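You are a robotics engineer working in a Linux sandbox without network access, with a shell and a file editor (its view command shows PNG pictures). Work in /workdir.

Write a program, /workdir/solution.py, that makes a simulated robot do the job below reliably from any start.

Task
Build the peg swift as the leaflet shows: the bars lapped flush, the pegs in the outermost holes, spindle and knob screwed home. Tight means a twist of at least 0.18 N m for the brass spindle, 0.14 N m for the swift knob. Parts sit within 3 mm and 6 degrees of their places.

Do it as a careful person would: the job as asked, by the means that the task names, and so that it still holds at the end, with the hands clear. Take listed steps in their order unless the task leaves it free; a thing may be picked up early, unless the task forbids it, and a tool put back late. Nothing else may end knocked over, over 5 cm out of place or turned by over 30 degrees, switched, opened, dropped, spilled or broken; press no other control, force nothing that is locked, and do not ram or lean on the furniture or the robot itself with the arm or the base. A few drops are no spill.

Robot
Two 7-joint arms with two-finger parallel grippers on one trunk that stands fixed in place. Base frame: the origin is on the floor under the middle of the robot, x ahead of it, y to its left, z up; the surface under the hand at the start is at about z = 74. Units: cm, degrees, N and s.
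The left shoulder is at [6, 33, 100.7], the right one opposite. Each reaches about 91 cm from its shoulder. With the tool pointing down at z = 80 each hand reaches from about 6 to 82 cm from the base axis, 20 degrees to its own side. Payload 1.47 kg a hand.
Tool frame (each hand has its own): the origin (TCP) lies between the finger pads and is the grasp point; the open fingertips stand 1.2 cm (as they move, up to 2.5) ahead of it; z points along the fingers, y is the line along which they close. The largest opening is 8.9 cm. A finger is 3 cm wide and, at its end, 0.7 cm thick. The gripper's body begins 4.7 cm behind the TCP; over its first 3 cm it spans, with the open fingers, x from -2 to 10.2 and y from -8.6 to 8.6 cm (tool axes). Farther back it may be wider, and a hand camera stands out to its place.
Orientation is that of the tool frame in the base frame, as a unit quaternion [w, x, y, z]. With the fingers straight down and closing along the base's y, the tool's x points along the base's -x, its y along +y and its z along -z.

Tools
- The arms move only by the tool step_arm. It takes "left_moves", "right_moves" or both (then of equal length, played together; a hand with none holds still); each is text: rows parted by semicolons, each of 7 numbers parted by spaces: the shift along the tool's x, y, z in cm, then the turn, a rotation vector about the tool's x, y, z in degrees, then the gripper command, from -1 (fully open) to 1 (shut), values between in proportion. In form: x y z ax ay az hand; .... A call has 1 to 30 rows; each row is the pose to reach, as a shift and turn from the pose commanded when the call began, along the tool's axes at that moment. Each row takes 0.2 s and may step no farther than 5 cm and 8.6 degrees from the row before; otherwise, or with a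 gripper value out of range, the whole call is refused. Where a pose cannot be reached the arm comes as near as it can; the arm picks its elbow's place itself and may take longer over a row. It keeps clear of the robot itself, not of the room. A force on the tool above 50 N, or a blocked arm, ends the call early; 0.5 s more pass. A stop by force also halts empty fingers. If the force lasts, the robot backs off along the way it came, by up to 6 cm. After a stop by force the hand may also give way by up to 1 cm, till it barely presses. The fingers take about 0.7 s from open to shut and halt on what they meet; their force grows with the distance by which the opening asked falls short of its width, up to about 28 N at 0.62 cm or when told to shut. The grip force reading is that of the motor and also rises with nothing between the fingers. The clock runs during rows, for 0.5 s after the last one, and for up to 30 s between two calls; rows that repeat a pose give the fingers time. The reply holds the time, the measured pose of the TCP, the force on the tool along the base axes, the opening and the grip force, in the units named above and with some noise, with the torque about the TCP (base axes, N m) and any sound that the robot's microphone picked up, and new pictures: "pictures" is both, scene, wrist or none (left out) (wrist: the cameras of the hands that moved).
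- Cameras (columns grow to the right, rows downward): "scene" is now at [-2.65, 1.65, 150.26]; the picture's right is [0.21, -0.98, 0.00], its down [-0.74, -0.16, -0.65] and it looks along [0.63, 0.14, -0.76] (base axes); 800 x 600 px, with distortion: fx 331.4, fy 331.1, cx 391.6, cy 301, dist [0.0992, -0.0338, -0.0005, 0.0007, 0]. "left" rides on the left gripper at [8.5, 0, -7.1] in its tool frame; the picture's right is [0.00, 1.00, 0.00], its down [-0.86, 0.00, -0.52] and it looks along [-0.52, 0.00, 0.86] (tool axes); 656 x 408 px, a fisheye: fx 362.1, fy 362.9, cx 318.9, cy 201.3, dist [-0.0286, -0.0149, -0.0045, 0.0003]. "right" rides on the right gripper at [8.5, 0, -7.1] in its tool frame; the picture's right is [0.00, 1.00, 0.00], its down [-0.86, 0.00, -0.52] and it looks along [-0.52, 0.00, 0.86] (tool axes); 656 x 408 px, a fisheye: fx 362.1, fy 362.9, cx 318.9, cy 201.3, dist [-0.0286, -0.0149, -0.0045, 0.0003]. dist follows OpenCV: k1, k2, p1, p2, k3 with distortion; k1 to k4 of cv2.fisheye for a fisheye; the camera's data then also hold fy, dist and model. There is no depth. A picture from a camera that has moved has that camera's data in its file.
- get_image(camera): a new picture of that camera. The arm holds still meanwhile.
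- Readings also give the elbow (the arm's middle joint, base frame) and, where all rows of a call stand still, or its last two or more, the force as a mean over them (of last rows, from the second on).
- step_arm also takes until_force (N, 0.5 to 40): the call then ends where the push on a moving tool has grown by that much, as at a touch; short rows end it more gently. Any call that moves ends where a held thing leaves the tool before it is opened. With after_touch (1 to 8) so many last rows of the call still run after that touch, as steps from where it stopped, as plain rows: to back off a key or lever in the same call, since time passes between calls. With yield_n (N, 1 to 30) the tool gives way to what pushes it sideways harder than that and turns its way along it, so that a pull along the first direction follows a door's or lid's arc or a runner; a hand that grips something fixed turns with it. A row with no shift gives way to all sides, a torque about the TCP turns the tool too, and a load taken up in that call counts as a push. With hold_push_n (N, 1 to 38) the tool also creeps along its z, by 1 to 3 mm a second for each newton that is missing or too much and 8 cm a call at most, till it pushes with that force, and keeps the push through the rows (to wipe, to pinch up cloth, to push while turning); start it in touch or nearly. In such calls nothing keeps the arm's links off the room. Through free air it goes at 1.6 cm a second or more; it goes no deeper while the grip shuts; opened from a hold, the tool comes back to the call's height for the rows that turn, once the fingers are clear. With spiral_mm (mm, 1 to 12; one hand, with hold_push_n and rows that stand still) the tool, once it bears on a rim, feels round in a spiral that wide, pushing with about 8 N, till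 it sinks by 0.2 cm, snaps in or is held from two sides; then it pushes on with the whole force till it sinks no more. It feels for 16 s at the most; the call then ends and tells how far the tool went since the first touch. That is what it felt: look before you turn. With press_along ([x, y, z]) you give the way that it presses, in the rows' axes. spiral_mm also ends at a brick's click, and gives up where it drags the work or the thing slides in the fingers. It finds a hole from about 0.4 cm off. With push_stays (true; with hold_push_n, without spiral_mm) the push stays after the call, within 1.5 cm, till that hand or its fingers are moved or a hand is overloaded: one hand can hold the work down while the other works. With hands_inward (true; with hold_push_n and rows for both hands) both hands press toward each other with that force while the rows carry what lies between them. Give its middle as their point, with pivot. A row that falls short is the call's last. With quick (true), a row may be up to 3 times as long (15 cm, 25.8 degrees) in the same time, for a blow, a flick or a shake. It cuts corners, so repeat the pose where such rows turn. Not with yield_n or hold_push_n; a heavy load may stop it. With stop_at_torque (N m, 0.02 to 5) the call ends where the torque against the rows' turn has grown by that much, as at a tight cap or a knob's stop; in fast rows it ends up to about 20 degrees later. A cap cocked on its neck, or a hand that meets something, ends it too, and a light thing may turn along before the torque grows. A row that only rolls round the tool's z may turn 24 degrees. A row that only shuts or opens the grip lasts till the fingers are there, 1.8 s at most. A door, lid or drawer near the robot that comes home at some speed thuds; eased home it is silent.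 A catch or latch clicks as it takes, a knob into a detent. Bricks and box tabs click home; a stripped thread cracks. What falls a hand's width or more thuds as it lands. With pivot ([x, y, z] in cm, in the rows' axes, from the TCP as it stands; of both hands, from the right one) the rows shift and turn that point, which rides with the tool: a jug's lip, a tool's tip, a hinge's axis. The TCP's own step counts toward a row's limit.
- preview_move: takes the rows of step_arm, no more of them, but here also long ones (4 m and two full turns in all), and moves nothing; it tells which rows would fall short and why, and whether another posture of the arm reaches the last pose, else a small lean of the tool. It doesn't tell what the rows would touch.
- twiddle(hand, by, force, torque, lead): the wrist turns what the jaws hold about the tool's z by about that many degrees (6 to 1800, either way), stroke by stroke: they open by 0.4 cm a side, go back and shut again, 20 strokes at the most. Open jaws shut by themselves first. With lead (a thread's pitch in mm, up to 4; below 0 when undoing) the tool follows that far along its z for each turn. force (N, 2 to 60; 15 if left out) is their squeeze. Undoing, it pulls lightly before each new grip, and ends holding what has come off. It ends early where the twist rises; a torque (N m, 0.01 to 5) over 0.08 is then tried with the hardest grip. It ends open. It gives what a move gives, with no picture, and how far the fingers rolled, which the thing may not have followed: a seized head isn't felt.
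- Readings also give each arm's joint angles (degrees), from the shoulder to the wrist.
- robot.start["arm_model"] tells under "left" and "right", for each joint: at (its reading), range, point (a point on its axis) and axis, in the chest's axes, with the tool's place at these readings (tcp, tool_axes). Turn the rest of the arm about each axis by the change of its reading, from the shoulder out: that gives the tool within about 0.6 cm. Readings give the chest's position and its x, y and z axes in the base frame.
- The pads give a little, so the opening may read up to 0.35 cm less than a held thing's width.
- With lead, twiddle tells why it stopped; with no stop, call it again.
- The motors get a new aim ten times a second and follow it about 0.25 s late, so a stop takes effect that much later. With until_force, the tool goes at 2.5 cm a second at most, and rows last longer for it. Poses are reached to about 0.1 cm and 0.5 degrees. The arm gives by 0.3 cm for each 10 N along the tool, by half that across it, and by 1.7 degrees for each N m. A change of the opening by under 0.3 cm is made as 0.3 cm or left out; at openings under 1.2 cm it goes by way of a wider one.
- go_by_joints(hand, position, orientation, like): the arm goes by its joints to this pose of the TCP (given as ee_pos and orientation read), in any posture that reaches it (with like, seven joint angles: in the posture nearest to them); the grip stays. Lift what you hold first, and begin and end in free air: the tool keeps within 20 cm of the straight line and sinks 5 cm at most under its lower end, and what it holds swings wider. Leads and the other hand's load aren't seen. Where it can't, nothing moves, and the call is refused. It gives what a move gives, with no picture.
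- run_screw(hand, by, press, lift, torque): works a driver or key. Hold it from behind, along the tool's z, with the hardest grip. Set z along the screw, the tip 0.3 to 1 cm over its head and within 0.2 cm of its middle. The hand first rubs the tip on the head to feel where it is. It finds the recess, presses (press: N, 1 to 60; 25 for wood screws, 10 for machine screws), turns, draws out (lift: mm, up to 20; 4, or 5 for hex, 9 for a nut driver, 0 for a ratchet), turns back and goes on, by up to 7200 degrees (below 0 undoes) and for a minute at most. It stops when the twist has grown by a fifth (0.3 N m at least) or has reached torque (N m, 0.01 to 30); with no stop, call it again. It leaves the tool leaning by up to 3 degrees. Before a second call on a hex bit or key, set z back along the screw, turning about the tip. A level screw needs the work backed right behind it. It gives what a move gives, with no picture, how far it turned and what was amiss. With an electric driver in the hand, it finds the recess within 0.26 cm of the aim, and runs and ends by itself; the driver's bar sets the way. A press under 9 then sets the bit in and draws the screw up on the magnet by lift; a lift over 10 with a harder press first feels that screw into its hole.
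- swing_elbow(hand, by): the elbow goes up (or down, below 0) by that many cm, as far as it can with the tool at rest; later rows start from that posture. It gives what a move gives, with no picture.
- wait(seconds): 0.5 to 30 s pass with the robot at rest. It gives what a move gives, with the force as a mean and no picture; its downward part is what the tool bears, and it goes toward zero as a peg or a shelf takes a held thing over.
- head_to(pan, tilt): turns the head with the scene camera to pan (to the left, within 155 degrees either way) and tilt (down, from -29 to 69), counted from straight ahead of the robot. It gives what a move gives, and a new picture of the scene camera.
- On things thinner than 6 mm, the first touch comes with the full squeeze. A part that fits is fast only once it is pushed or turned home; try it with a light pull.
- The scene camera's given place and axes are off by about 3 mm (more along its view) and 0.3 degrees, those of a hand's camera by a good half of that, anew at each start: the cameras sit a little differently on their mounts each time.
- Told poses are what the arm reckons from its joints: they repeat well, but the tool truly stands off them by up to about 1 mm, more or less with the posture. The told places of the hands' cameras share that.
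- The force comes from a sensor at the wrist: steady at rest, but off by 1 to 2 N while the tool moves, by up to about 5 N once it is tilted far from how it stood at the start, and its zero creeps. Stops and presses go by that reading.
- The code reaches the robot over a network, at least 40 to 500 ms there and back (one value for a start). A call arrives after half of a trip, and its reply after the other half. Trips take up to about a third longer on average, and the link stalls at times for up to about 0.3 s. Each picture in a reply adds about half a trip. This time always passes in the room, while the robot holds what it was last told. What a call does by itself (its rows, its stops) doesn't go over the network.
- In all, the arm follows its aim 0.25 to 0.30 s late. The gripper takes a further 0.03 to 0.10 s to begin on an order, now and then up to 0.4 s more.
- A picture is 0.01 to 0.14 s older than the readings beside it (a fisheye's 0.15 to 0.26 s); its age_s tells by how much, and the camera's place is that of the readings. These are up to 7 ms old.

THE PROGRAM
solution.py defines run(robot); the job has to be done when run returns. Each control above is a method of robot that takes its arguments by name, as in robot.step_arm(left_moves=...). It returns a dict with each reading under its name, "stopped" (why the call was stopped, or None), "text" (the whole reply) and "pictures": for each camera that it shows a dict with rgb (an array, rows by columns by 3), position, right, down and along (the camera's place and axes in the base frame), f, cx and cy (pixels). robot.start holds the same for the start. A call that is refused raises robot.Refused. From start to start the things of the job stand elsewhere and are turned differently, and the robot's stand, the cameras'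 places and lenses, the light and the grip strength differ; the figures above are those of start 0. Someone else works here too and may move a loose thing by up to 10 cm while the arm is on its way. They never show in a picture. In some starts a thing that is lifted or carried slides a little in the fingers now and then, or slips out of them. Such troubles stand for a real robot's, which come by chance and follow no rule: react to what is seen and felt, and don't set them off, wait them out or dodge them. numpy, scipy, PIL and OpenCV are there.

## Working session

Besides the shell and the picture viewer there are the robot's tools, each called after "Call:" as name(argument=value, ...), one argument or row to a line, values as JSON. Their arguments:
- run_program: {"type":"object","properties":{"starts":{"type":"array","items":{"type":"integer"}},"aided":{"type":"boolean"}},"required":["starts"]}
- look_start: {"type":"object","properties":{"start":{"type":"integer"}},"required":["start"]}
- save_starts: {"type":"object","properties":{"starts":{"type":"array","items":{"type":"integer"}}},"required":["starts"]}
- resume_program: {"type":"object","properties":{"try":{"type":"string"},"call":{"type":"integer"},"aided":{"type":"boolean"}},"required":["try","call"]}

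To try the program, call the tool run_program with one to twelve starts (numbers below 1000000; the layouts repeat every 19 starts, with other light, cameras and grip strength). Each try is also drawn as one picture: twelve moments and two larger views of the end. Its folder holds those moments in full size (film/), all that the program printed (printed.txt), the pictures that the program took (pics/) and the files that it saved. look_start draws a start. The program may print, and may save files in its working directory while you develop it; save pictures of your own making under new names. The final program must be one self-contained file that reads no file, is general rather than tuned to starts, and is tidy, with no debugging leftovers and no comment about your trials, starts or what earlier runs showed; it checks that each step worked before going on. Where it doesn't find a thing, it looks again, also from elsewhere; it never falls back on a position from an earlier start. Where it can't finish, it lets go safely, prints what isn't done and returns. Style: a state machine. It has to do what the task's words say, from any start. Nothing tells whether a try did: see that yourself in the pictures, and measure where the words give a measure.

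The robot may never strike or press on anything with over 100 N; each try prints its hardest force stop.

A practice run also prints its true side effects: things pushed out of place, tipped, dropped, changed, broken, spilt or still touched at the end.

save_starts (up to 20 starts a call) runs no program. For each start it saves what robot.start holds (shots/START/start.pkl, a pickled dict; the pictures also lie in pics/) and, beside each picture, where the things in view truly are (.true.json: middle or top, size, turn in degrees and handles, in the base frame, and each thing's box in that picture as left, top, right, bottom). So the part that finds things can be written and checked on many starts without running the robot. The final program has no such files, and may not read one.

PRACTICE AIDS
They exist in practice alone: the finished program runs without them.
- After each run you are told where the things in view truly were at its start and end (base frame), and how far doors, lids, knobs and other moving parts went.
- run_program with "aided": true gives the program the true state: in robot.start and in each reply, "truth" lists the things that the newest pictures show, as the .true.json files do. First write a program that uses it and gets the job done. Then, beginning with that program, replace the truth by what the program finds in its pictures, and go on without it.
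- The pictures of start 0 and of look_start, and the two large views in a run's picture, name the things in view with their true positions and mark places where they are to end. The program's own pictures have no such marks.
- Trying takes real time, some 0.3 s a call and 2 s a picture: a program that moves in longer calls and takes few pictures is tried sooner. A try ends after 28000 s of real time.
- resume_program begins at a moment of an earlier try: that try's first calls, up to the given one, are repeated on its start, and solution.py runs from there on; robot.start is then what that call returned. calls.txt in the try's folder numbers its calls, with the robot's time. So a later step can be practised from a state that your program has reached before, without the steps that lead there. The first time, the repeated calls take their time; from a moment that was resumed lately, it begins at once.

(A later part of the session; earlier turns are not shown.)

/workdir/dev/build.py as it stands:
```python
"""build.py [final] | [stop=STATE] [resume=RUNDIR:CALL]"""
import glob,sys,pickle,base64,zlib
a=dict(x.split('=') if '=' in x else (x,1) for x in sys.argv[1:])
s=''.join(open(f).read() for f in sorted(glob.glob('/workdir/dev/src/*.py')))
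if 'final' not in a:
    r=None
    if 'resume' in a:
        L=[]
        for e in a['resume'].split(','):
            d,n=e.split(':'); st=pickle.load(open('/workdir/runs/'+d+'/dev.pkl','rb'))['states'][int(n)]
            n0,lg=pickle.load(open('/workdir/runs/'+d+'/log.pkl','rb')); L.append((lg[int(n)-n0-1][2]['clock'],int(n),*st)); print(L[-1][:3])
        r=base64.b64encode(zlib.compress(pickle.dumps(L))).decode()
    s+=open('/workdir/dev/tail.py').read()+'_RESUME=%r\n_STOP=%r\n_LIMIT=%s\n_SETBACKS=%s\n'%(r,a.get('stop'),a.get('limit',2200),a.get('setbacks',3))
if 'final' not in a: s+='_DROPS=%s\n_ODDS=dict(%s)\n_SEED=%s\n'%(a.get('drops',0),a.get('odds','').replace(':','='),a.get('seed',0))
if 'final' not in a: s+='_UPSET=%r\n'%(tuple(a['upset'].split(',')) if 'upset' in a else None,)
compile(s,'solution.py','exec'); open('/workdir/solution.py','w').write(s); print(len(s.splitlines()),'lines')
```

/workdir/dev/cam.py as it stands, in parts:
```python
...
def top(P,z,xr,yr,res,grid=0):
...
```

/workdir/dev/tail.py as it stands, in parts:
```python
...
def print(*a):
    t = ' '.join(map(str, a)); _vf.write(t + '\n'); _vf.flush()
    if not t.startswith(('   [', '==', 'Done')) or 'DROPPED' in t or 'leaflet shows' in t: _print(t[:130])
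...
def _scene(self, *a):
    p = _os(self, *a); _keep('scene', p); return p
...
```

```bash
cd /workdir; cat dev/env.py | head -20; cat > /tmp/undef.py <<'E'
import symtable,builtins,ast,re
src=open('/workdir/solution.py').read(); top=symtable.symtable(src,'s','exec'); g={s.get_name() for s in top.get_symbols() if s.is_assigned() or s.is_imported() or s.is_namespace()}
def walk(t):
    for s in t.get_symbols():
        if s.is_global() and s.is_referenced() and s.get_name() not in g and not hasattr(builtins,s.get_name()): print('undefined',s.get_name(),t.get_name())
        if t.get_type()=='function' and s.is_local() and not s.is_referenced() and not s.get_name().startswith(('_','.')) and s.get_name()!='self' and not any(s.get_name() in [x.get_name() for x in c.get_symbols()] for c in t.get_children()): print('unused',s.get_name(),t.get_name())
    for c in t.get_children(): walk(c)
walk(top)
for n in ast.walk(ast.parse(src)):
    if isinstance(n,(ast.FunctionDef,ast.ClassDef)) and not n.name.startswith('__') and len(re.findall(r'\b%s\b'%n.name,src))<2: print('never used',n.name)
for n in g:
    if len(re.findall(r'\b%s\b'%n,src))<2: print('never used',n)
E
python /tmp/undef.py; timeout 500 python dev/t_plan.py > /tmp/plan_new.txt 2>&1; tail -30 /tmp/plan_new.txt | cut -c1-200; grep -c . /tmp/plan_new.txt; grep -iE 'stuck|fail|False|Error' /tmp/plan_new.txt | cut -c1-200
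```

```text
import glob,pickle,json,types,sys,os,time
import numpy as np
np.set_printoptions(precision=2,suppress=True,linewidth=170)
_src=''.join(open(f).read() for f in sorted(glob.glob('/workdir/dev/src/*.py')))
open('/tmp/_all.py','w').write(_src)
exec(compile(_src,'/tmp/_all.py','exec'))
sys.path.insert(0,'/workdir/dev')
from cam import mont,save
MOUNT8={'left':np.array([0.182,-0.008,-0.072,-0.088,0.112,-0.005]),'right':np.array([0.206,-0.115,0.433,-0.266,-0.156,-0.173])}
def snapload(path,mount=None,fingers=True):
    P,h=pickle.load(open(path,'rb'))
    pic=Picture(P)
    if h is None: return pic
    if mount is None: mount=h.get('mount')
    if mount is not None: pic.remount(mount)
    pic.tool=Pose(h['tcp'],h['tool']); pic.opening=h['opening']
    if fingers: pic=pic.without([pic.tool.to_parent(corners(b)) for b in finger_boxes(h['opening'])])
    return pic
def u8(pic,flip=False):
    i=np.clip(pic.rgb,0,255).astype(np.uint8); return i[::-1,::-1].copy() if flip else i
unused tip finger_boxes
unused half finger_boxes
unused contrast flanks
unused eye silhouette
unused outline fit
unused motion misses
unused standing grasps_round
unused point grasps_round
unused tools grasps_round
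unused yaw lies
unused lie lies
unused rolls grasps
unused point grasps
unused left_out known
unused taken free_holes
unused place find_rack
unused yaw find_rack
unused what steady
unused start rows
unused grip rows
unused start roll
unused lowest swing_to
unused site in_the_way
unused slack in_the_way
unused site room_on_table
unused place goals
unused strain takes
unused eye outline
unused level uncovered
unused twins find_stray
unused top find_stray
unused place look_round
unused height look_round
0 ok site [59.5  8. ] 15 shifts ['washer', 'upper arm', 'spindle'] 4s max 2
1 ok site [55.   6.5] -165 shifts ['lower arm', 'upper arm', 'knob', 'lower foot'] 4s max 1
2 ok site [56.5  2. ] -180 shifts ['upper arm', 'knob'] 3s max 1
3 ok site [55.  2.] 45 shifts ['lower arm', 'upper arm', 'spindle'] 4s max 1
4 ok site [58.   3.5] 45 shifts ['upper arm', 'knob', 'upper foot', 'spindle'] 5s max 1
5 ok site [61.  -2.5] 30 shifts ['upper arm'] 2s max 1
6 ok site [61.   0.5] 45 shifts ['spindle', 'lower arm', 'upper arm', 'upper foot', 'knob', 'spindle', 'knob'] 7s max 2
7 ok site [53.5  8. ] -135 shifts ['upper foot', 'lower arm', 'upper arm'] 4s max 1
8 ok site [55.  -2.5] 45 shifts ['upper arm'] 2s max 1
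9 ok site [55. 14.] -180 shifts ['upper arm', 'knob', 'spindle'] 4s max 1
10 ok site [56.5 12.5] -180 shifts ['upper arm', 'knob'] 2s max 1
11 ok site [58.  2.] -135 shifts ['lower arm', 'upper arm'] 3s max 1
12 ok site [52. -7.] 45 shifts ['spindle', 'knob', 'spindle'] 5s max 2
13 ok site [58.   0.5] 15 shifts ['upper arm', 'spindle', 'knob'] 4s max 2
14 ok site [59.5  0.5] 15 shifts ['upper arm', 'knob', 'spindle'] 4s max 2
15 ok site [58.  8.] 0 shifts ['upper arm', 'spindle', 'knob'] 4s max 1
16 ok site [55.   3.5] -165 shifts ['spindle', 'upper arm', 'knob'] 4s max 2
17 ok site [58.   0.5] 0 shifts ['upper arm', 'knob', 'spindle', 'washer'] 5s max 2
18 ok site [61. -1.] 30 shifts ['upper arm', 'knob', 'spindle'] 4s max 1
19
```

```bash
cd /workdir; python dev/build.py final; rm -rf dev/src_042pre; cp -r dev/src dev/src_042; cp solution.py dev/final_042.py; grep -nE 'open\(|pickle|truth|development|TODO|debug' solution.py; tail -4 solution.py
```

```text
2489 lines


def run(robot):
    Machine(robot).run()
```

Call:
run_program(
  starts=[100,101,102,103,104,105,106,107,108,109,110,111],
)

```text
start 100: the program ran to its end; ended at 1409 s after 765 calls; force stops 0; side effects: none; picture: runs/042_start100/film.png
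truly, at the start (base frame, cm): 
truly, at the end (base frame, cm): lower swift foot middle [61.6, -4.2, 75.1], turned 28.0 degrees; swift cross foot middle [61.6, -4.2, 75.1], turned 119.0 degrees; swift arm middle [61.6, -4.3, 81.1], turned -106.0 degrees; swift arm middle [61.6, -4.3, 81.1], turned 163.0 degrees; swift peg middle [79.8, -9.9, 85.6], turned 12.0 degrees; swift peg middle [56.4, -22.5, 85.6], turned -77.0 degrees; swift peg middle [43.5, 1.3, 85.6], turned -148.0 degrees; swift peg middle [66.9, 13.9, 85.6], turned 104.0 degrees; swift knob middle [61.6, -4.2, 83.2], turned -114.0 degrees
Done: finding the table and setting up the cameras.
Done: laying down the lower foot.
Done: lapping the upper foot over it.
Done: standing the spindle in the feet.
Done: screwing the spindle home.
Done: putting on the washer.
Done: putting on the lower arm.
Done: lapping the upper arm over it.
Done: starting the knob on its thread.
Done: screwing the knob home.
Done: setting the pegs in the outermost holes.
Done: turning the arms as the leaflet shows them.

start 101: the program ran to its end; ended at 1853 s after 860 calls; force stops 0; side effects: none; picture: runs/042_start101/film.png
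truly, at the start (base frame, cm): 
truly, at the end (base frame, cm): lower swift foot middle [60.3, 7.9, 75.1], turned -2.0 degrees; swift cross foot middle [60.2, 8.0, 75.1], turned 89.0 degrees; swift arm middle [60.3, 7.9, 81.1], turned -137.0 degrees; swift arm middle [60.4, 7.9, 81.1], turned -47.0 degrees; swift peg middle [73.4, -5.9, 85.6], turned -32.0 degrees; swift peg middle [74.1, 20.9, 85.6], turned 58.0 degrees; swift peg middle [47.4, 21.8, 85.6], turned 149.0 degrees; swift peg middle [46.5, -5.0, 85.6], turned -122.0 degrees; brass spindle middle [60.3, 7.9, 78.8], turned -123.0 degrees; swift knob middle [60.3, 7.9, 83.2], turned -20.0 degrees
Done: finding the table and setting up the cameras.
While laying down the lower foot: the fingers missed the knob.
Done: laying down the lower foot.
Done: lapping the upper foot over it.
Done: standing the spindle in the feet.
Done: screwing the spindle home.
Done: putting on the washer.
Done: putting on the lower arm.
Done: lapping the upper arm over it.
Done: starting the knob on its thread.
Done: screwing the knob home.
Done: setting the pegs in the outermost holes.
Done: turning the arms as the leaflet shows them.

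start 102: the program ran to its end; ended at 1455 s after 770 calls; force stops 0; side effects: none; picture: runs/042_start102/film.png
truly, at the start (base frame, cm): 
truly, at the end (base frame, cm): lower swift foot middle [52.4, 7.9, 75.1], turned 45.0 degrees; swift cross foot middle [52.4, 7.9, 75.1], turned -45.0 degrees; swift arm middle [52.5, 7.8, 81.1], turned 90.0 degrees; swift arm middle [52.5, 7.8, 81.1], turned 179.0 degrees; swift peg middle [71.4, 7.4, 85.6], turned 27.0 degrees; swift peg middle [52.4, -11.2, 85.6], turned -62.0 degrees; swift peg middle [33.5, 8.2, 85.6], turned -133.0 degrees; swift peg middle [52.6, 26.8, 85.6], turned 138.0 degrees; swift knob middle [52.4, 7.9, 83.2], turned 167.0 degrees
Done: finding the table and setting up the cameras.
Done: laying down the lower foot.
Done: lapping the upper foot over it.
Done: standing the spindle in the feet.
Done: screwing the spindle home.
Done: putting on the washer.
Done: putting on the lower arm.
Done: lapping the upper arm over it.
Done: starting the knob on its thread.
Done: screwing the knob home.
Done: setting the pegs in the outermost holes.
Done: turning the arms as the leaflet shows them.

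start 103: the program ran to its end; ended at 1411 s after 763 calls; force stops 0; side effects: none; picture: runs/042_start103/film.png
truly, at the start (base frame, cm): 
truly, at the end (base frame, cm): lower swift foot middle [54.1, -0.6, 75.1], turned -136.0 degrees; swift cross foot middle [54.1, -0.6, 75.1], turned -46.0 degrees; swift arm middle [54.2, -0.6, 81.1], turned -91.0 degrees; swift arm middle [54.2, -0.6, 81.1], turned 178.0 degrees; swift peg middle [53.9, -19.6, 85.6], turned -57.0 degrees; swift peg middle [73.1, -1.2, 85.6], turned 32.0 degrees; swift peg middle [54.5, 18.4, 85.6], turned 123.0 degrees; swift peg middle [35.2, 0.0, 85.6], turned -148.0 degrees; swift knob middle [54.1, -0.6, 83.2], turned -33.0 degrees
Done: finding the table and setting up the cameras.
Done: laying down the lower foot.
Done: lapping the upper foot over it.
Done: standing the spindle in the feet.
Done: screwing the spindle home.
Done: putting on the washer.
Done: putting on the lower arm.
Done: lapping the upper arm over it.
Done: starting the knob on its thread.
Done: screwing the knob home.
Done: setting the pegs in the outermost holes.
Done: turning the arms as the leaflet shows them.

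start 104: the program ran to its end; ended at 1859 s after 802 calls; force stops 0; side effects: none; picture: runs/042_start104/film.png
truly, at the start (base frame, cm): 
truly, at the end (base frame, cm): lower swift foot middle [55.7, 12.5, 75.1], turned -1.0 degrees; swift cross foot middle [55.6, 12.5, 75.1], turned 89.0 degrees; swift arm middle [55.7, 12.5, 81.1], turned 43.0 degrees; swift arm middle [55.8, 12.5, 81.1], turned -47.0 degrees; swift peg middle [68.8, -1.3, 85.6], turned -31.0 degrees; swift peg middle [69.6, 25.4, 85.6], turned 58.0 degrees; swift peg middle [42.7, 26.3, 85.6], turned 149.0 degrees; swift peg middle [41.9, -0.5, 85.6], turned -121.0 degrees; brass spindle middle [55.7, 12.5, 78.8], turned 125.0 degrees; swift knob middle [55.7, 12.5, 83.2], turned -160.0 degrees
Done: finding the table and setting up the cameras.
While laying down the lower foot: the upper arm has slipped out.
Done: laying down the lower foot.
Done: lapping the upper foot over it.
Done: standing the spindle in the feet.
Done: screwing the spindle home.
Done: putting on the washer.
Done: putting on the lower arm.
Done: lapping the upper arm over it.
Done: starting the knob on its thread.
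Done: screwing the knob home.
Done: setting the pegs in the outermost holes.
Done: turning the arms as the leaflet shows them.

start 105: the program ran to its end; ended at 1546 s after 837 calls; force stops 0; side effects: none; picture: runs/042_start105/film.png
truly, at the start (base frame, cm): 
truly, at the end (base frame, cm): lower swift foot middle [55.7, 12.4, 75.1], turned -2.0 degrees; swift cross foot middle [55.6, 12.5, 75.1], turned -92.0 degrees; swift arm middle [55.7, 12.4, 81.1], turned 43.0 degrees; swift arm middle [55.7, 12.5, 81.1], turned -47.0 degrees; swift peg middle [68.6, -1.5, 85.6], turned -35.0 degrees; swift peg middle [69.7, 25.3, 85.6], turned 54.0 degrees; swift peg middle [42.8, 26.4, 85.6], turned 146.0 degrees; swift peg middle [41.7, -0.3, 85.6], turned -125.0 degrees; brass spindle middle [55.7, 12.4, 78.8], turned -132.0 degrees; swift knob middle [55.7, 12.4, 83.2], turned -149.0 degrees
Done: finding the table and setting up the cameras.
While laying down the lower foot: something lies under the upper arm.
Done: laying down the lower foot.
Done: lapping the upper foot over it.
While standing the spindle in the feet: the fingers missed the spindle.
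Done: standing the spindle in the feet.
Done: screwing the spindle home.
Done: putting on the washer.
Done: putting on the lower arm.
Done: lapping the upper arm over it.
Done: starting the knob on its thread.
Done: screwing the knob home.
Done: setting the pegs in the outermost holes.
Done: turning the arms as the leaflet shows them.

start 106: the program ran to its end; ended at 1691 s after 793 calls; force stops 0; side effects: none; picture: runs/042_start106/film.png
truly, at the start (base frame, cm): 
truly, at the end (base frame, cm): lower swift foot middle [61.5, 3.1, 75.1], turned 180.0 degrees; swift cross foot middle [61.5, 3.1, 75.1], turned 90.0 degrees; swift arm middle [61.6, 3.1, 81.1], turned -136.0 degrees; swift arm middle [61.6, 3.1, 81.1], turned -46.0 degrees; swift peg middle [74.9, -10.4, 85.6], turned -28.0 degrees; swift peg middle [75.2, 16.3, 85.6], turned 83.0 degrees; swift peg middle [48.3, 16.7, 85.6], turned 173.0 degrees; swift peg middle [48.0, -10.1, 85.6], turned -97.0 degrees; brass spindle middle [61.5, 3.1, 78.8], turned 173.0 degrees; swift knob middle [61.5, 3.1, 83.2], turned -50.0 degrees
Done: finding the table and setting up the cameras.
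While laying down the lower foot: the lower arm has slipped out.
While laying down the lower foot: the upper arm has slipped out.
Done: laying down the lower foot.
Done: lapping the upper foot over it.
Done: standing the spindle in the feet.
Done: screwing the spindle home.
Done: putting on the washer.
Done: putting on the lower arm.
Done: lapping the upper arm over it.
Done: starting the knob on its thread.
Done: screwing the knob home.
Done: setting the pegs in the outermost holes.
Done: turning the arms as the leaflet shows them.

start 107: the program ran to its end; ended at 1662 s after 766 calls; force stops 0; side effects: none; picture: runs/042_start107/film.png
truly, at the start (base frame, cm): 
truly, at the end (base frame, cm): lower swift foot middle [52.6, -6.7, 75.1], turned -137.0 degrees; swift cross foot middle [52.6, -6.7, 75.1], turned -46.0 degrees; swift arm middle [52.7, -6.7, 81.1], turned -91.0 degrees; swift arm middle [52.7, -6.7, 81.1], turned 178.0 degrees; swift peg middle [52.2, -25.7, 85.6], turned -74.0 degrees; swift peg middle [53.1, 12.3, 85.6], turned 106.0 degrees; swift peg middle [71.6, -7.5, 85.6], turned 15.0 degrees; swift peg middle [33.7, -5.9, 85.6], turned -165.0 degrees; swift knob middle [52.6, -6.7, 83.2], turned 66.0 degrees
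Done: finding the table and setting up the cameras.
Done: laying down the lower foot.
Done: lapping the upper foot over it.
Done: standing the spindle in the feet.
Done: screwing the spindle home.
Done: putting on the washer.
Done: putting on the lower arm.
Done: lapping the upper arm over it.
Done: starting the knob on its thread.
Done: screwing the knob home.
Done: setting the pegs in the outermost holes.
Done: turning the arms as the leaflet shows them.

start 108: the program ran to its end; ended at 1486 s after 795 calls; force stops 0; side effects: none; picture: runs/042_start108/film.png
truly, at the start (base frame, cm): 
truly, at the end (base frame, cm): lower swift foot middle [58.7, 1.9, 75.1], turned -150.0 degrees; swift cross foot middle [58.7, 1.9, 75.1], turned -60.0 degrees; swift arm middle [58.8, 1.9, 81.1], turned 76.0 degrees; swift arm middle [58.8, 1.9, 81.1], turned 165.0 degrees; swift peg middle [54.1, -16.5, 85.6], turned -64.0 degrees; swift peg middle [77.1, -3.1, 85.6], turned 25.0 degrees; swift peg middle [63.5, 20.3, 85.6], turned 116.0 degrees; swift peg middle [40.5, 6.9, 85.6], turned -155.0 degrees; swift knob middle [58.7, 1.9, 83.2], turned -143.0 degrees
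Done: finding the table and setting up the cameras.
While laying down the lower foot: there is no way to take the spindle.
Done: laying down the lower foot.
Done: lapping the upper foot over it.
Done: standing the spindle in the feet.
Done: screwing the spindle home.
Done: putting on the washer.
Done: putting on the lower arm.
Done: lapping the upper arm over it.
Done: starting the knob on its thread.
Done: screwing the knob home.
Done: setting the pegs in the outermost holes.
Done: turning the arms as the leaflet shows them.

start 109: the program ran to its end; ended at 1467 s after 793 calls; force stops 0; side effects: none; picture: runs/042_start109/film.png
truly, at the start (base frame, cm): 
truly, at the end (base frame, cm): lower swift foot middle [58.7, -0.1, 75.1], turned -165.0 degrees; swift cross foot middle [58.7, -0.1, 75.1], turned -75.0 degrees; swift arm middle [58.7, -0.2, 81.1], turned 59.0 degrees; swift arm middle [58.7, -0.1, 81.1], turned -31.0 degrees; swift peg middle [75.0, -9.9, 85.6], turned 0.0 degrees; swift peg middle [68.5, 16.1, 85.6], turned 88.0 degrees; swift peg middle [42.4, 9.6, 85.6], turned 178.0 degrees; swift peg middle [49.0, -16.4, 85.6], turned -92.0 degrees; brass spindle middle [58.7, -0.1, 78.8], turned -170.0 degrees; swift knob middle [58.7, -0.1, 83.2], turned -173.0 degrees; peg block middle [53.1, -28.6, 75.2], turned -102.0 degrees
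Done: finding the table and setting up the cameras.
Done: laying down the lower foot.
Done: lapping the upper foot over it.
Done: standing the spindle in the feet.
Done: screwing the spindle home.
Done: putting on the washer.
Done: putting on the lower arm.
Done: lapping the upper arm over it.
Done: starting the knob on its thread.
Done: screwing the knob home.
Done: setting the pegs in the outermost holes.
Done: turning the arms as the leaflet shows them.

start 110: the program ran to its end; ended at 1586 s after 784 calls; force stops 0; side effects: none; picture: runs/042_start110/film.png
truly, at the start (base frame, cm): 
truly, at the end (base frame, cm): lower swift foot middle [54.2, 4.7, 75.1], turned -119.0 degrees; swift cross foot middle [54.2, 4.7, 75.1], turned 152.0 degrees; swift arm middle [54.2, 4.8, 81.1], turned -73.0 degrees; swift arm middle [54.2, 4.8, 81.1], turned -164.0 degrees; swift peg middle [72.5, 10.0, 85.6], turned 39.0 degrees; swift peg middle [59.7, -13.4, 85.6], turned -50.0 degrees; swift peg middle [35.9, -0.4, 85.6], turned -120.0 degrees; swift peg middle [48.8, 22.9, 85.6], turned 151.0 degrees; swift knob middle [54.2, 4.7, 83.2], turned -122.0 degrees
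Done: finding the table and setting up the cameras.
Done: laying down the lower foot.
Done: lapping the upper foot over it.
Done: standing the spindle in the feet.
Done: screwing the spindle home.
Done: putting on the washer.
Done: putting on the lower arm.
Done: lapping the upper arm over it.
Done: starting the knob on its thread.
Done: screwing the knob home.
Done: setting the pegs in the outermost holes.
Done: turning the arms as the leaflet shows them.

start 111: the program ran to its end; ended at 1455 s after 763 calls; force stops 0; side effects: none; picture: runs/042_start111/film.png
truly, at the start (base frame, cm): 
truly, at the end (base frame, cm): lower swift foot middle [55.5, 1.6, 75.1], turned -2.0 degrees; swift cross foot middle [55.4, 1.6, 75.1], turned 88.0 degrees; swift arm middle [55.5, 1.7, 81.1], turned 43.0 degrees; swift arm middle [55.5, 1.7, 81.1], turned -47.0 degrees; swift peg middle [68.5, -12.1, 85.6], turned -48.0 degrees; swift peg middle [42.5, 15.5, 85.6], turned 133.0 degrees; swift peg middle [69.3, 14.7, 85.6], turned 42.0 degrees; swift peg middle [41.7, -11.3, 85.6], turned -118.0 degrees; brass spindle middle [55.5, 1.6, 78.8], turned 173.0 degrees; swift knob middle [55.5, 1.6, 83.2], turned -114.0 degrees
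Done: finding the table and setting up the cameras.
Done: laying down the lower foot.
Done: lapping the upper foot over it.
Done: standing the spindle in the feet.
Done: screwing the spindle home.
Done: putting on the washer.
Done: putting on the lower arm.
Done: lapping the upper arm over it.
Done: starting the knob on its thread.
Done: screwing the knob home.
Done: setting the pegs in the outermost holes.
Done: turning the arms as the leaflet shows them.
```

```bash
cd /workdir; cmp solution.py dev/final_042.py && echo same; ls runs/042_start100 runs/042_start100/film; ls runs/042_start100/pics | tail -4; head -c 1500 runs/042_start100/calls.txt; grep -n "hold_push_n" runs/042_start100/calls.txt | cut -c1-400 | sed -n 1,12p; python -c "
from PIL import Image; import glob
for f in ['runs/042_start100/film.png']+sorted(glob.glob('runs/042_start100/film/*.png'))[-3:]: print(f,Image.open(f).size)"
```

```text
same
runs/042_start100:
calls.txt
film
film.png
pics
printed.txt
solution.py

runs/042_start100/film:
00_0s.png
01_39s.png
02_98s.png
03_185s.png
04_292s.png
05_419s.png
06_567s.png
07_672s.png
08_819s.png
09_1079s.png
10_1261s.png
11_1409s.png
812_scene.json
812_scene.png
815_left.json
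815_left.png
1 2.1 s go_by_joints
2 7.8 s go_by_joints
3 9.0 s head_to
4 14.9 s step_arm
5 18.4 s go_by_joints
6 21.2 s step_arm
7 25.7 s step_arm
8 26.8 s step_arm
9 27.6 s step_arm
10 29.6 s step_arm
11 32.3 s go_by_joints
12 33.4 s head_to
13 38.9 s step_arm
14 40.7 s go_by_joints
15 42.1 s step_arm
16 42.9 s step_arm
17 43.7 s step_arm
18 47.0 s step_arm
19 47.8 s step_arm
20 51.1 s step_arm
21 51.9 s step_arm
22 55.2 s step_arm
23 56.0 s step_arm
24 56.9 s step_arm
25 58.1 s step_arm
26 63.4 s go_by_joints
27 64.8 s step_arm
28 70.2 s go_by_joints
29 71.7 s step_arm
30 72.5 s step_arm
31 73.3 s step_arm
32 76.6 s step_arm
33 77.4 s step_arm
34 80.6 s step_arm
35 81.4 s step_arm
36 84.7 s step_arm
37 85.5 s step_arm
38 86.4 s step_arm
39 87.6 s step_arm
40 89.5 s go_by_joints
41 90.8 s head_to
42 98.3 s step_arm
43 100.3 s go_by_joints
44 101.9 s step_arm
45 102.7 s step_arm
46 104.1 s step_arm
47 104.9 s step_arm
48 106.3 s step_arm
49 108.7 s step_arm
50 109.7 s step_arm
51 111.3 s step_arm
52 112.1 s step_arm
53 113.8 s step_arm
54 116.2 s step_arm
55 117.0 s step_arm
56 118.2 s step_arm
57 123.4 s step_arm
58 124.7 s step_arm
59 125.7 s step_arm
60 127.1 s step_arm
61 127.9 s step_arm
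62 129.7 s step_arm
63 132.3 s go_by_joints
64 133.3 s head_to
65 140.4 s step_arm
66 143.8 s go_by_joints
67 146.2 s step_arm
68 147.3 s step_arm
69 148.2 s step_arm
70 149.0 s step_arm
71 150.4 s step_arm
72 151.5 s step_arm
73 153.9 s step_arm
74 154.9 s step_arm
75 155.9 s step_arm
76 157.1 s steruns/042_start100/film.png (1280, 1000)
runs/042_start100/film/09_1079s.png (640, 400)
runs/042_start100/film/10_1261s.png (640, 400)
runs/042_start100/film/11_1409s.png (640, 400)
```

View /workdir/runs/042_start105/film.png

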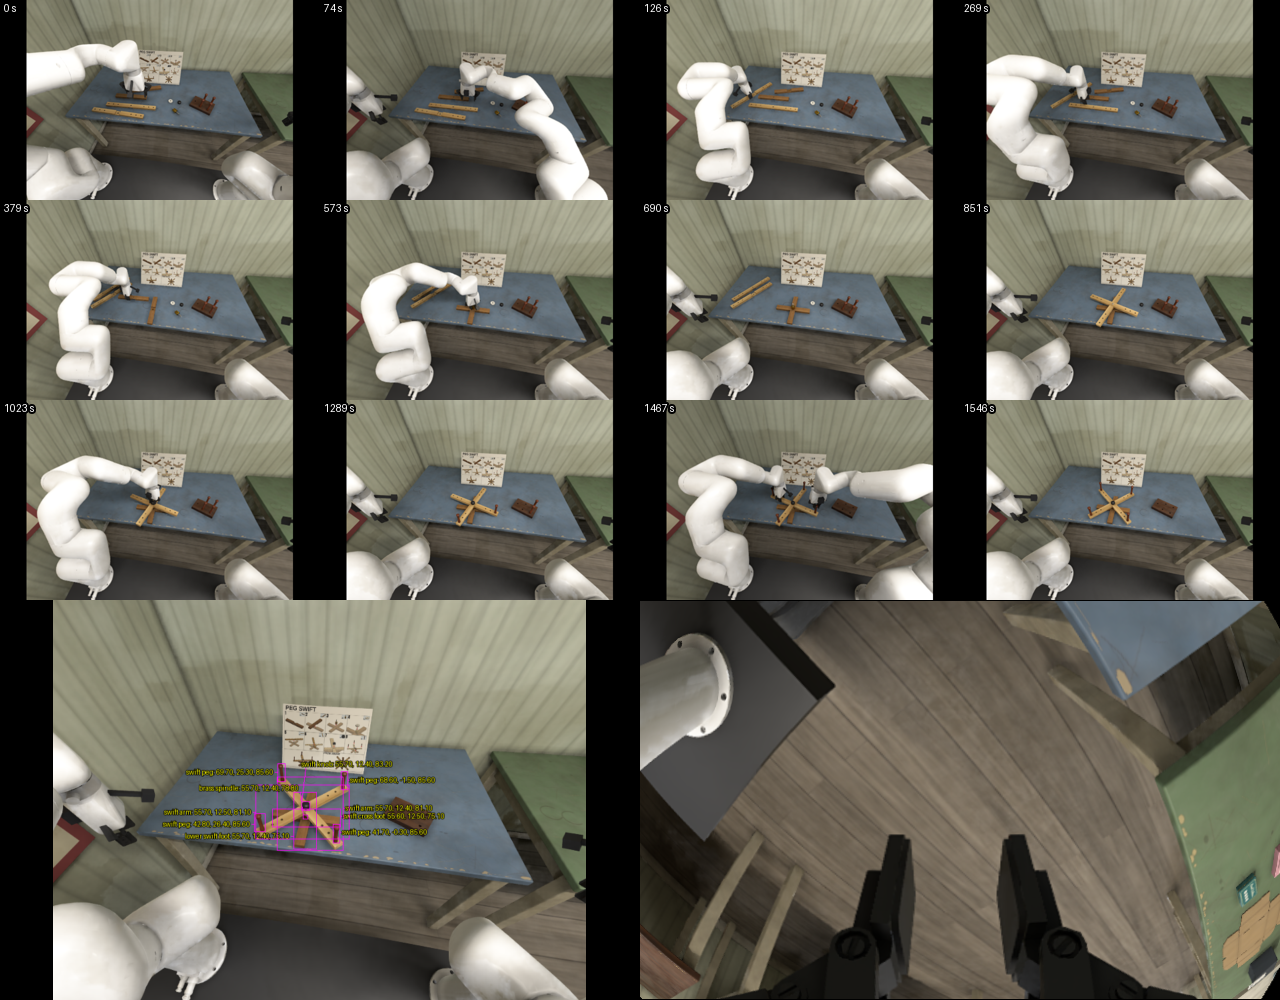

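```bash
cd /workdir; python - <<'E'
import glob,cv2,numpy as np
T=[]
for s in range(100,112):
    a=cv2.imread(sorted(glob.glob(f'runs/042_start{s}/pics/*_scene.png'))[-1])[150:430,230:610]
    a=cv2.resize(a,None,fx=1.25,fy=1.25,interpolation=cv2.INTER_CUBIC); cv2.putText(a,str(s),(5,22),0,.7,(0,255,255),2); T.append(a)
cv2.imwrite('/tmp/ends.png',np.vstack([np.hstack(T[i:i+4]) for i in (0,4,8)]))
R=[]
for s in (101,104,105,106,108):
    F=sorted(glob.glob(f'runs/042_start{s}/pics/*_scene.png')); print(s,[f.split('/')[-1][:3] for f in F])
    row=[]
    for f in F[2:12]:
        a=cv2.imread(f)[190:390,150:550].copy(); cv2.putText(a,f'{s} {f.split("/")[-1][:3]}',(5,18),0,.55,(0,255,255),2); row.append(a)
    R+= [np.hstack(row[:5]),np.hstack(row[5:])]
cv2.imwrite('/tmp/setbacks.png',np.vstack(R))
E
```

```text
101 ['000', '004', '017', '055', '092', '129', '162', '179', '211', '243', '278', '302', '330', '396', '425', '456', '491', '525', '607', '673', '744', '813', '889', '911']
104 ['000', '004', '017', '057', '096', '127', '152', '182', '214', '240', '274', '336', '362', '393', '424', '458', '541', '614', '685', '755', '827', '851']
105 ['000', '004', '016', '053', '083', '139', '166', '204', '236', '257', '289', '315', '375', '405', '432', '467', '501', '581', '650', '714', '787', '859', '884']
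106 ['000', '004', '017', '056', '095', '126', '157', '186', '219', '246', '311', '346', '381', '412', '451', '532', '601', '668', '743', '817', '838']
108 ['000', '004', '016', '054', '092', '102', '132', '164', '194', '226', '257', '318', '352', '387', '415', '448', '529', '596', '671', '744', '816', '841']
```

View /tmp/ends.png

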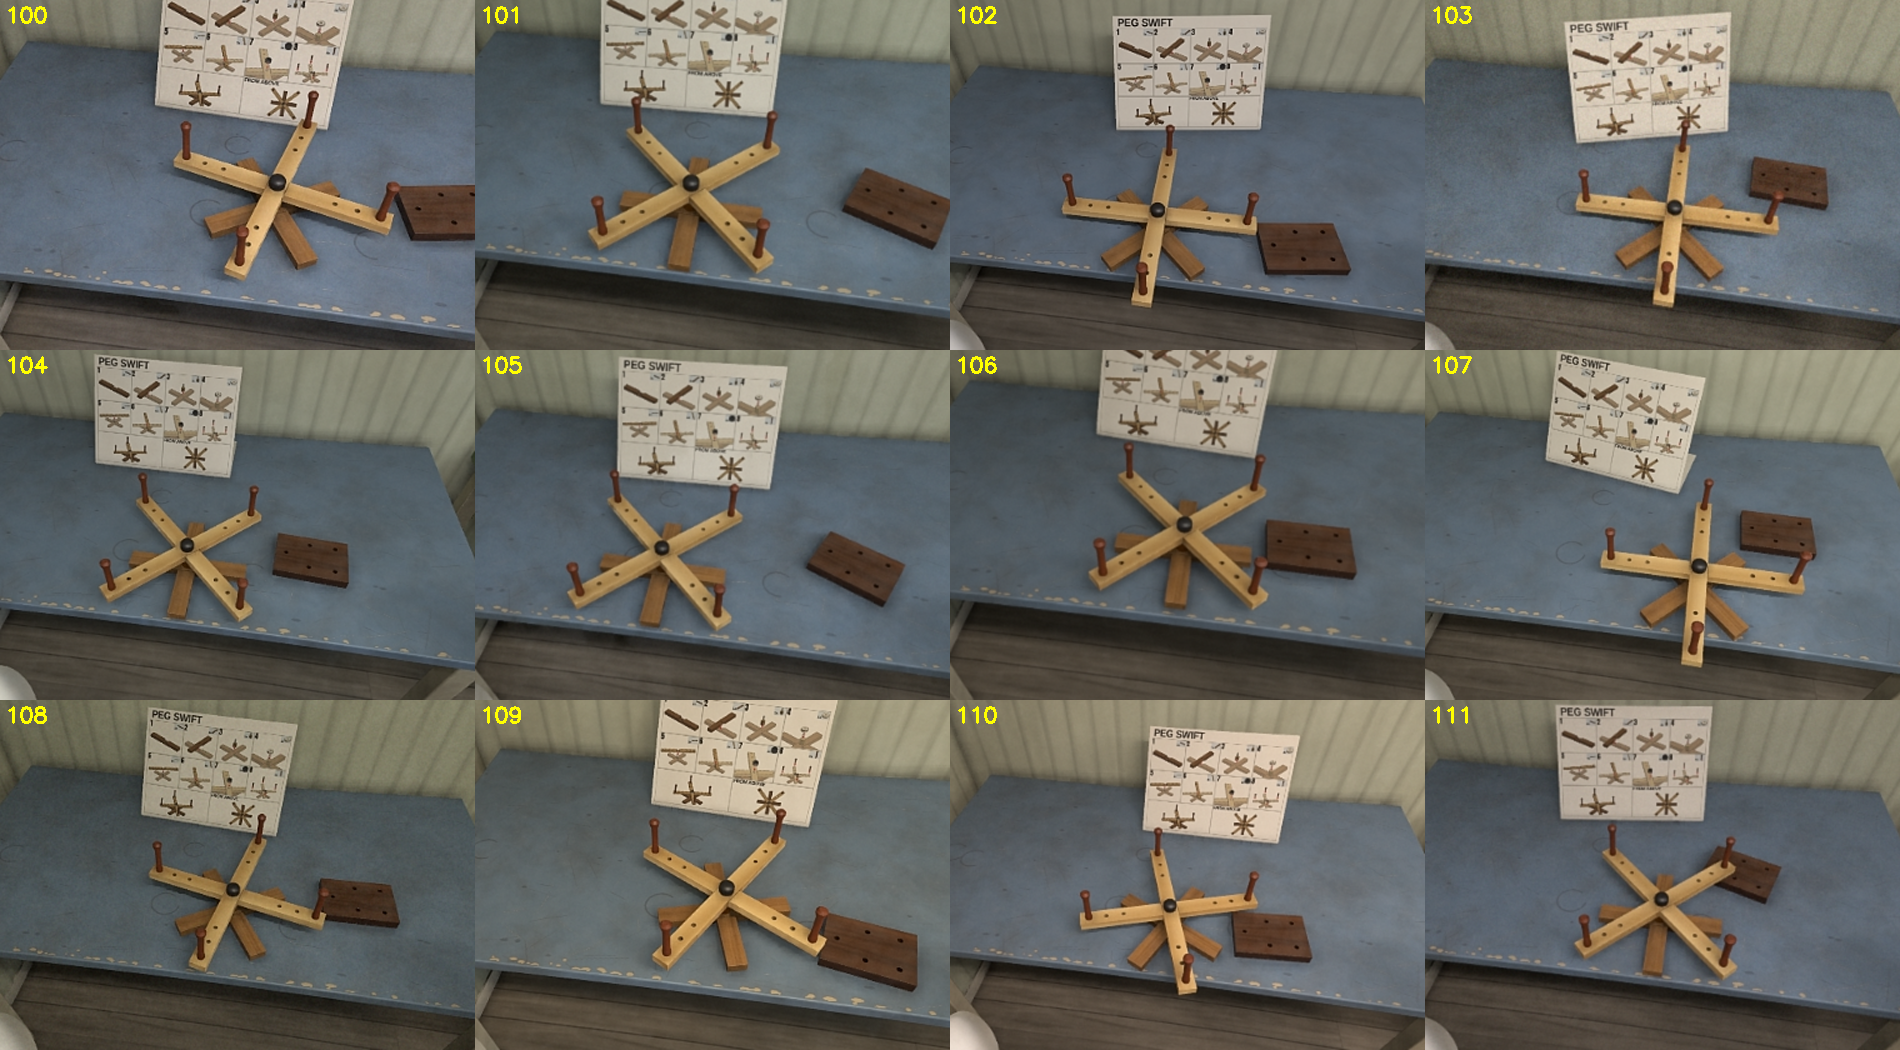

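View /tmp/setbacks.png

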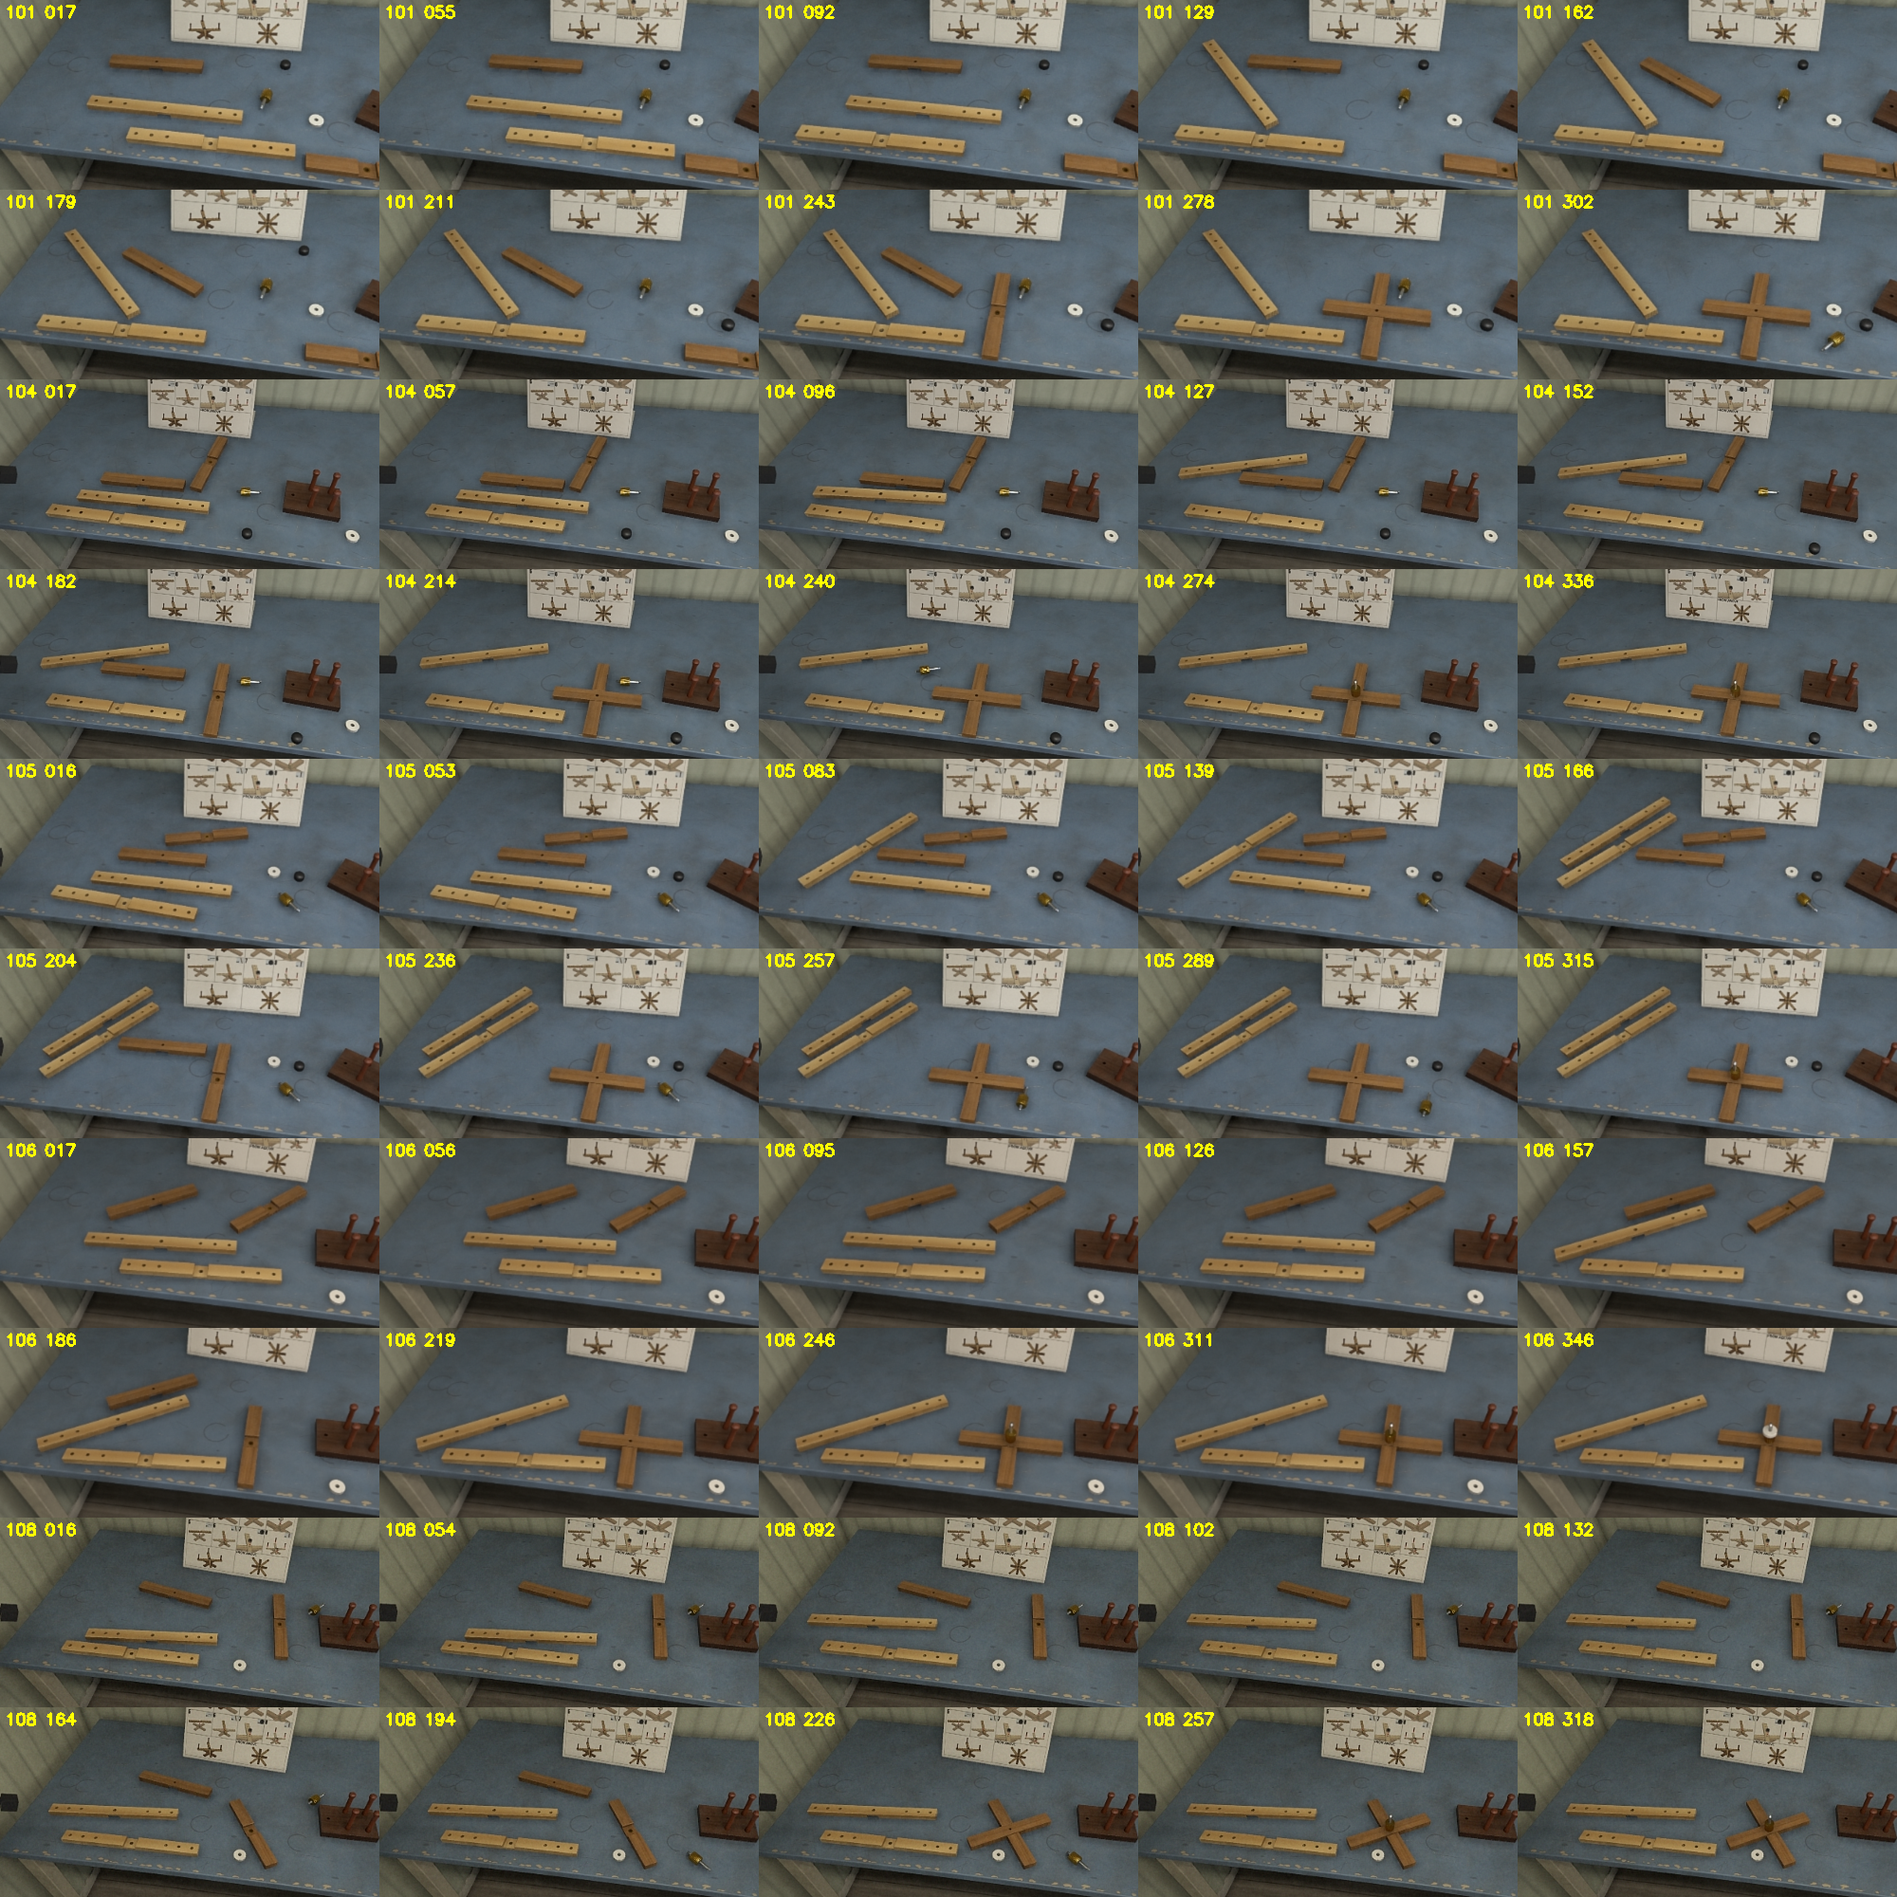

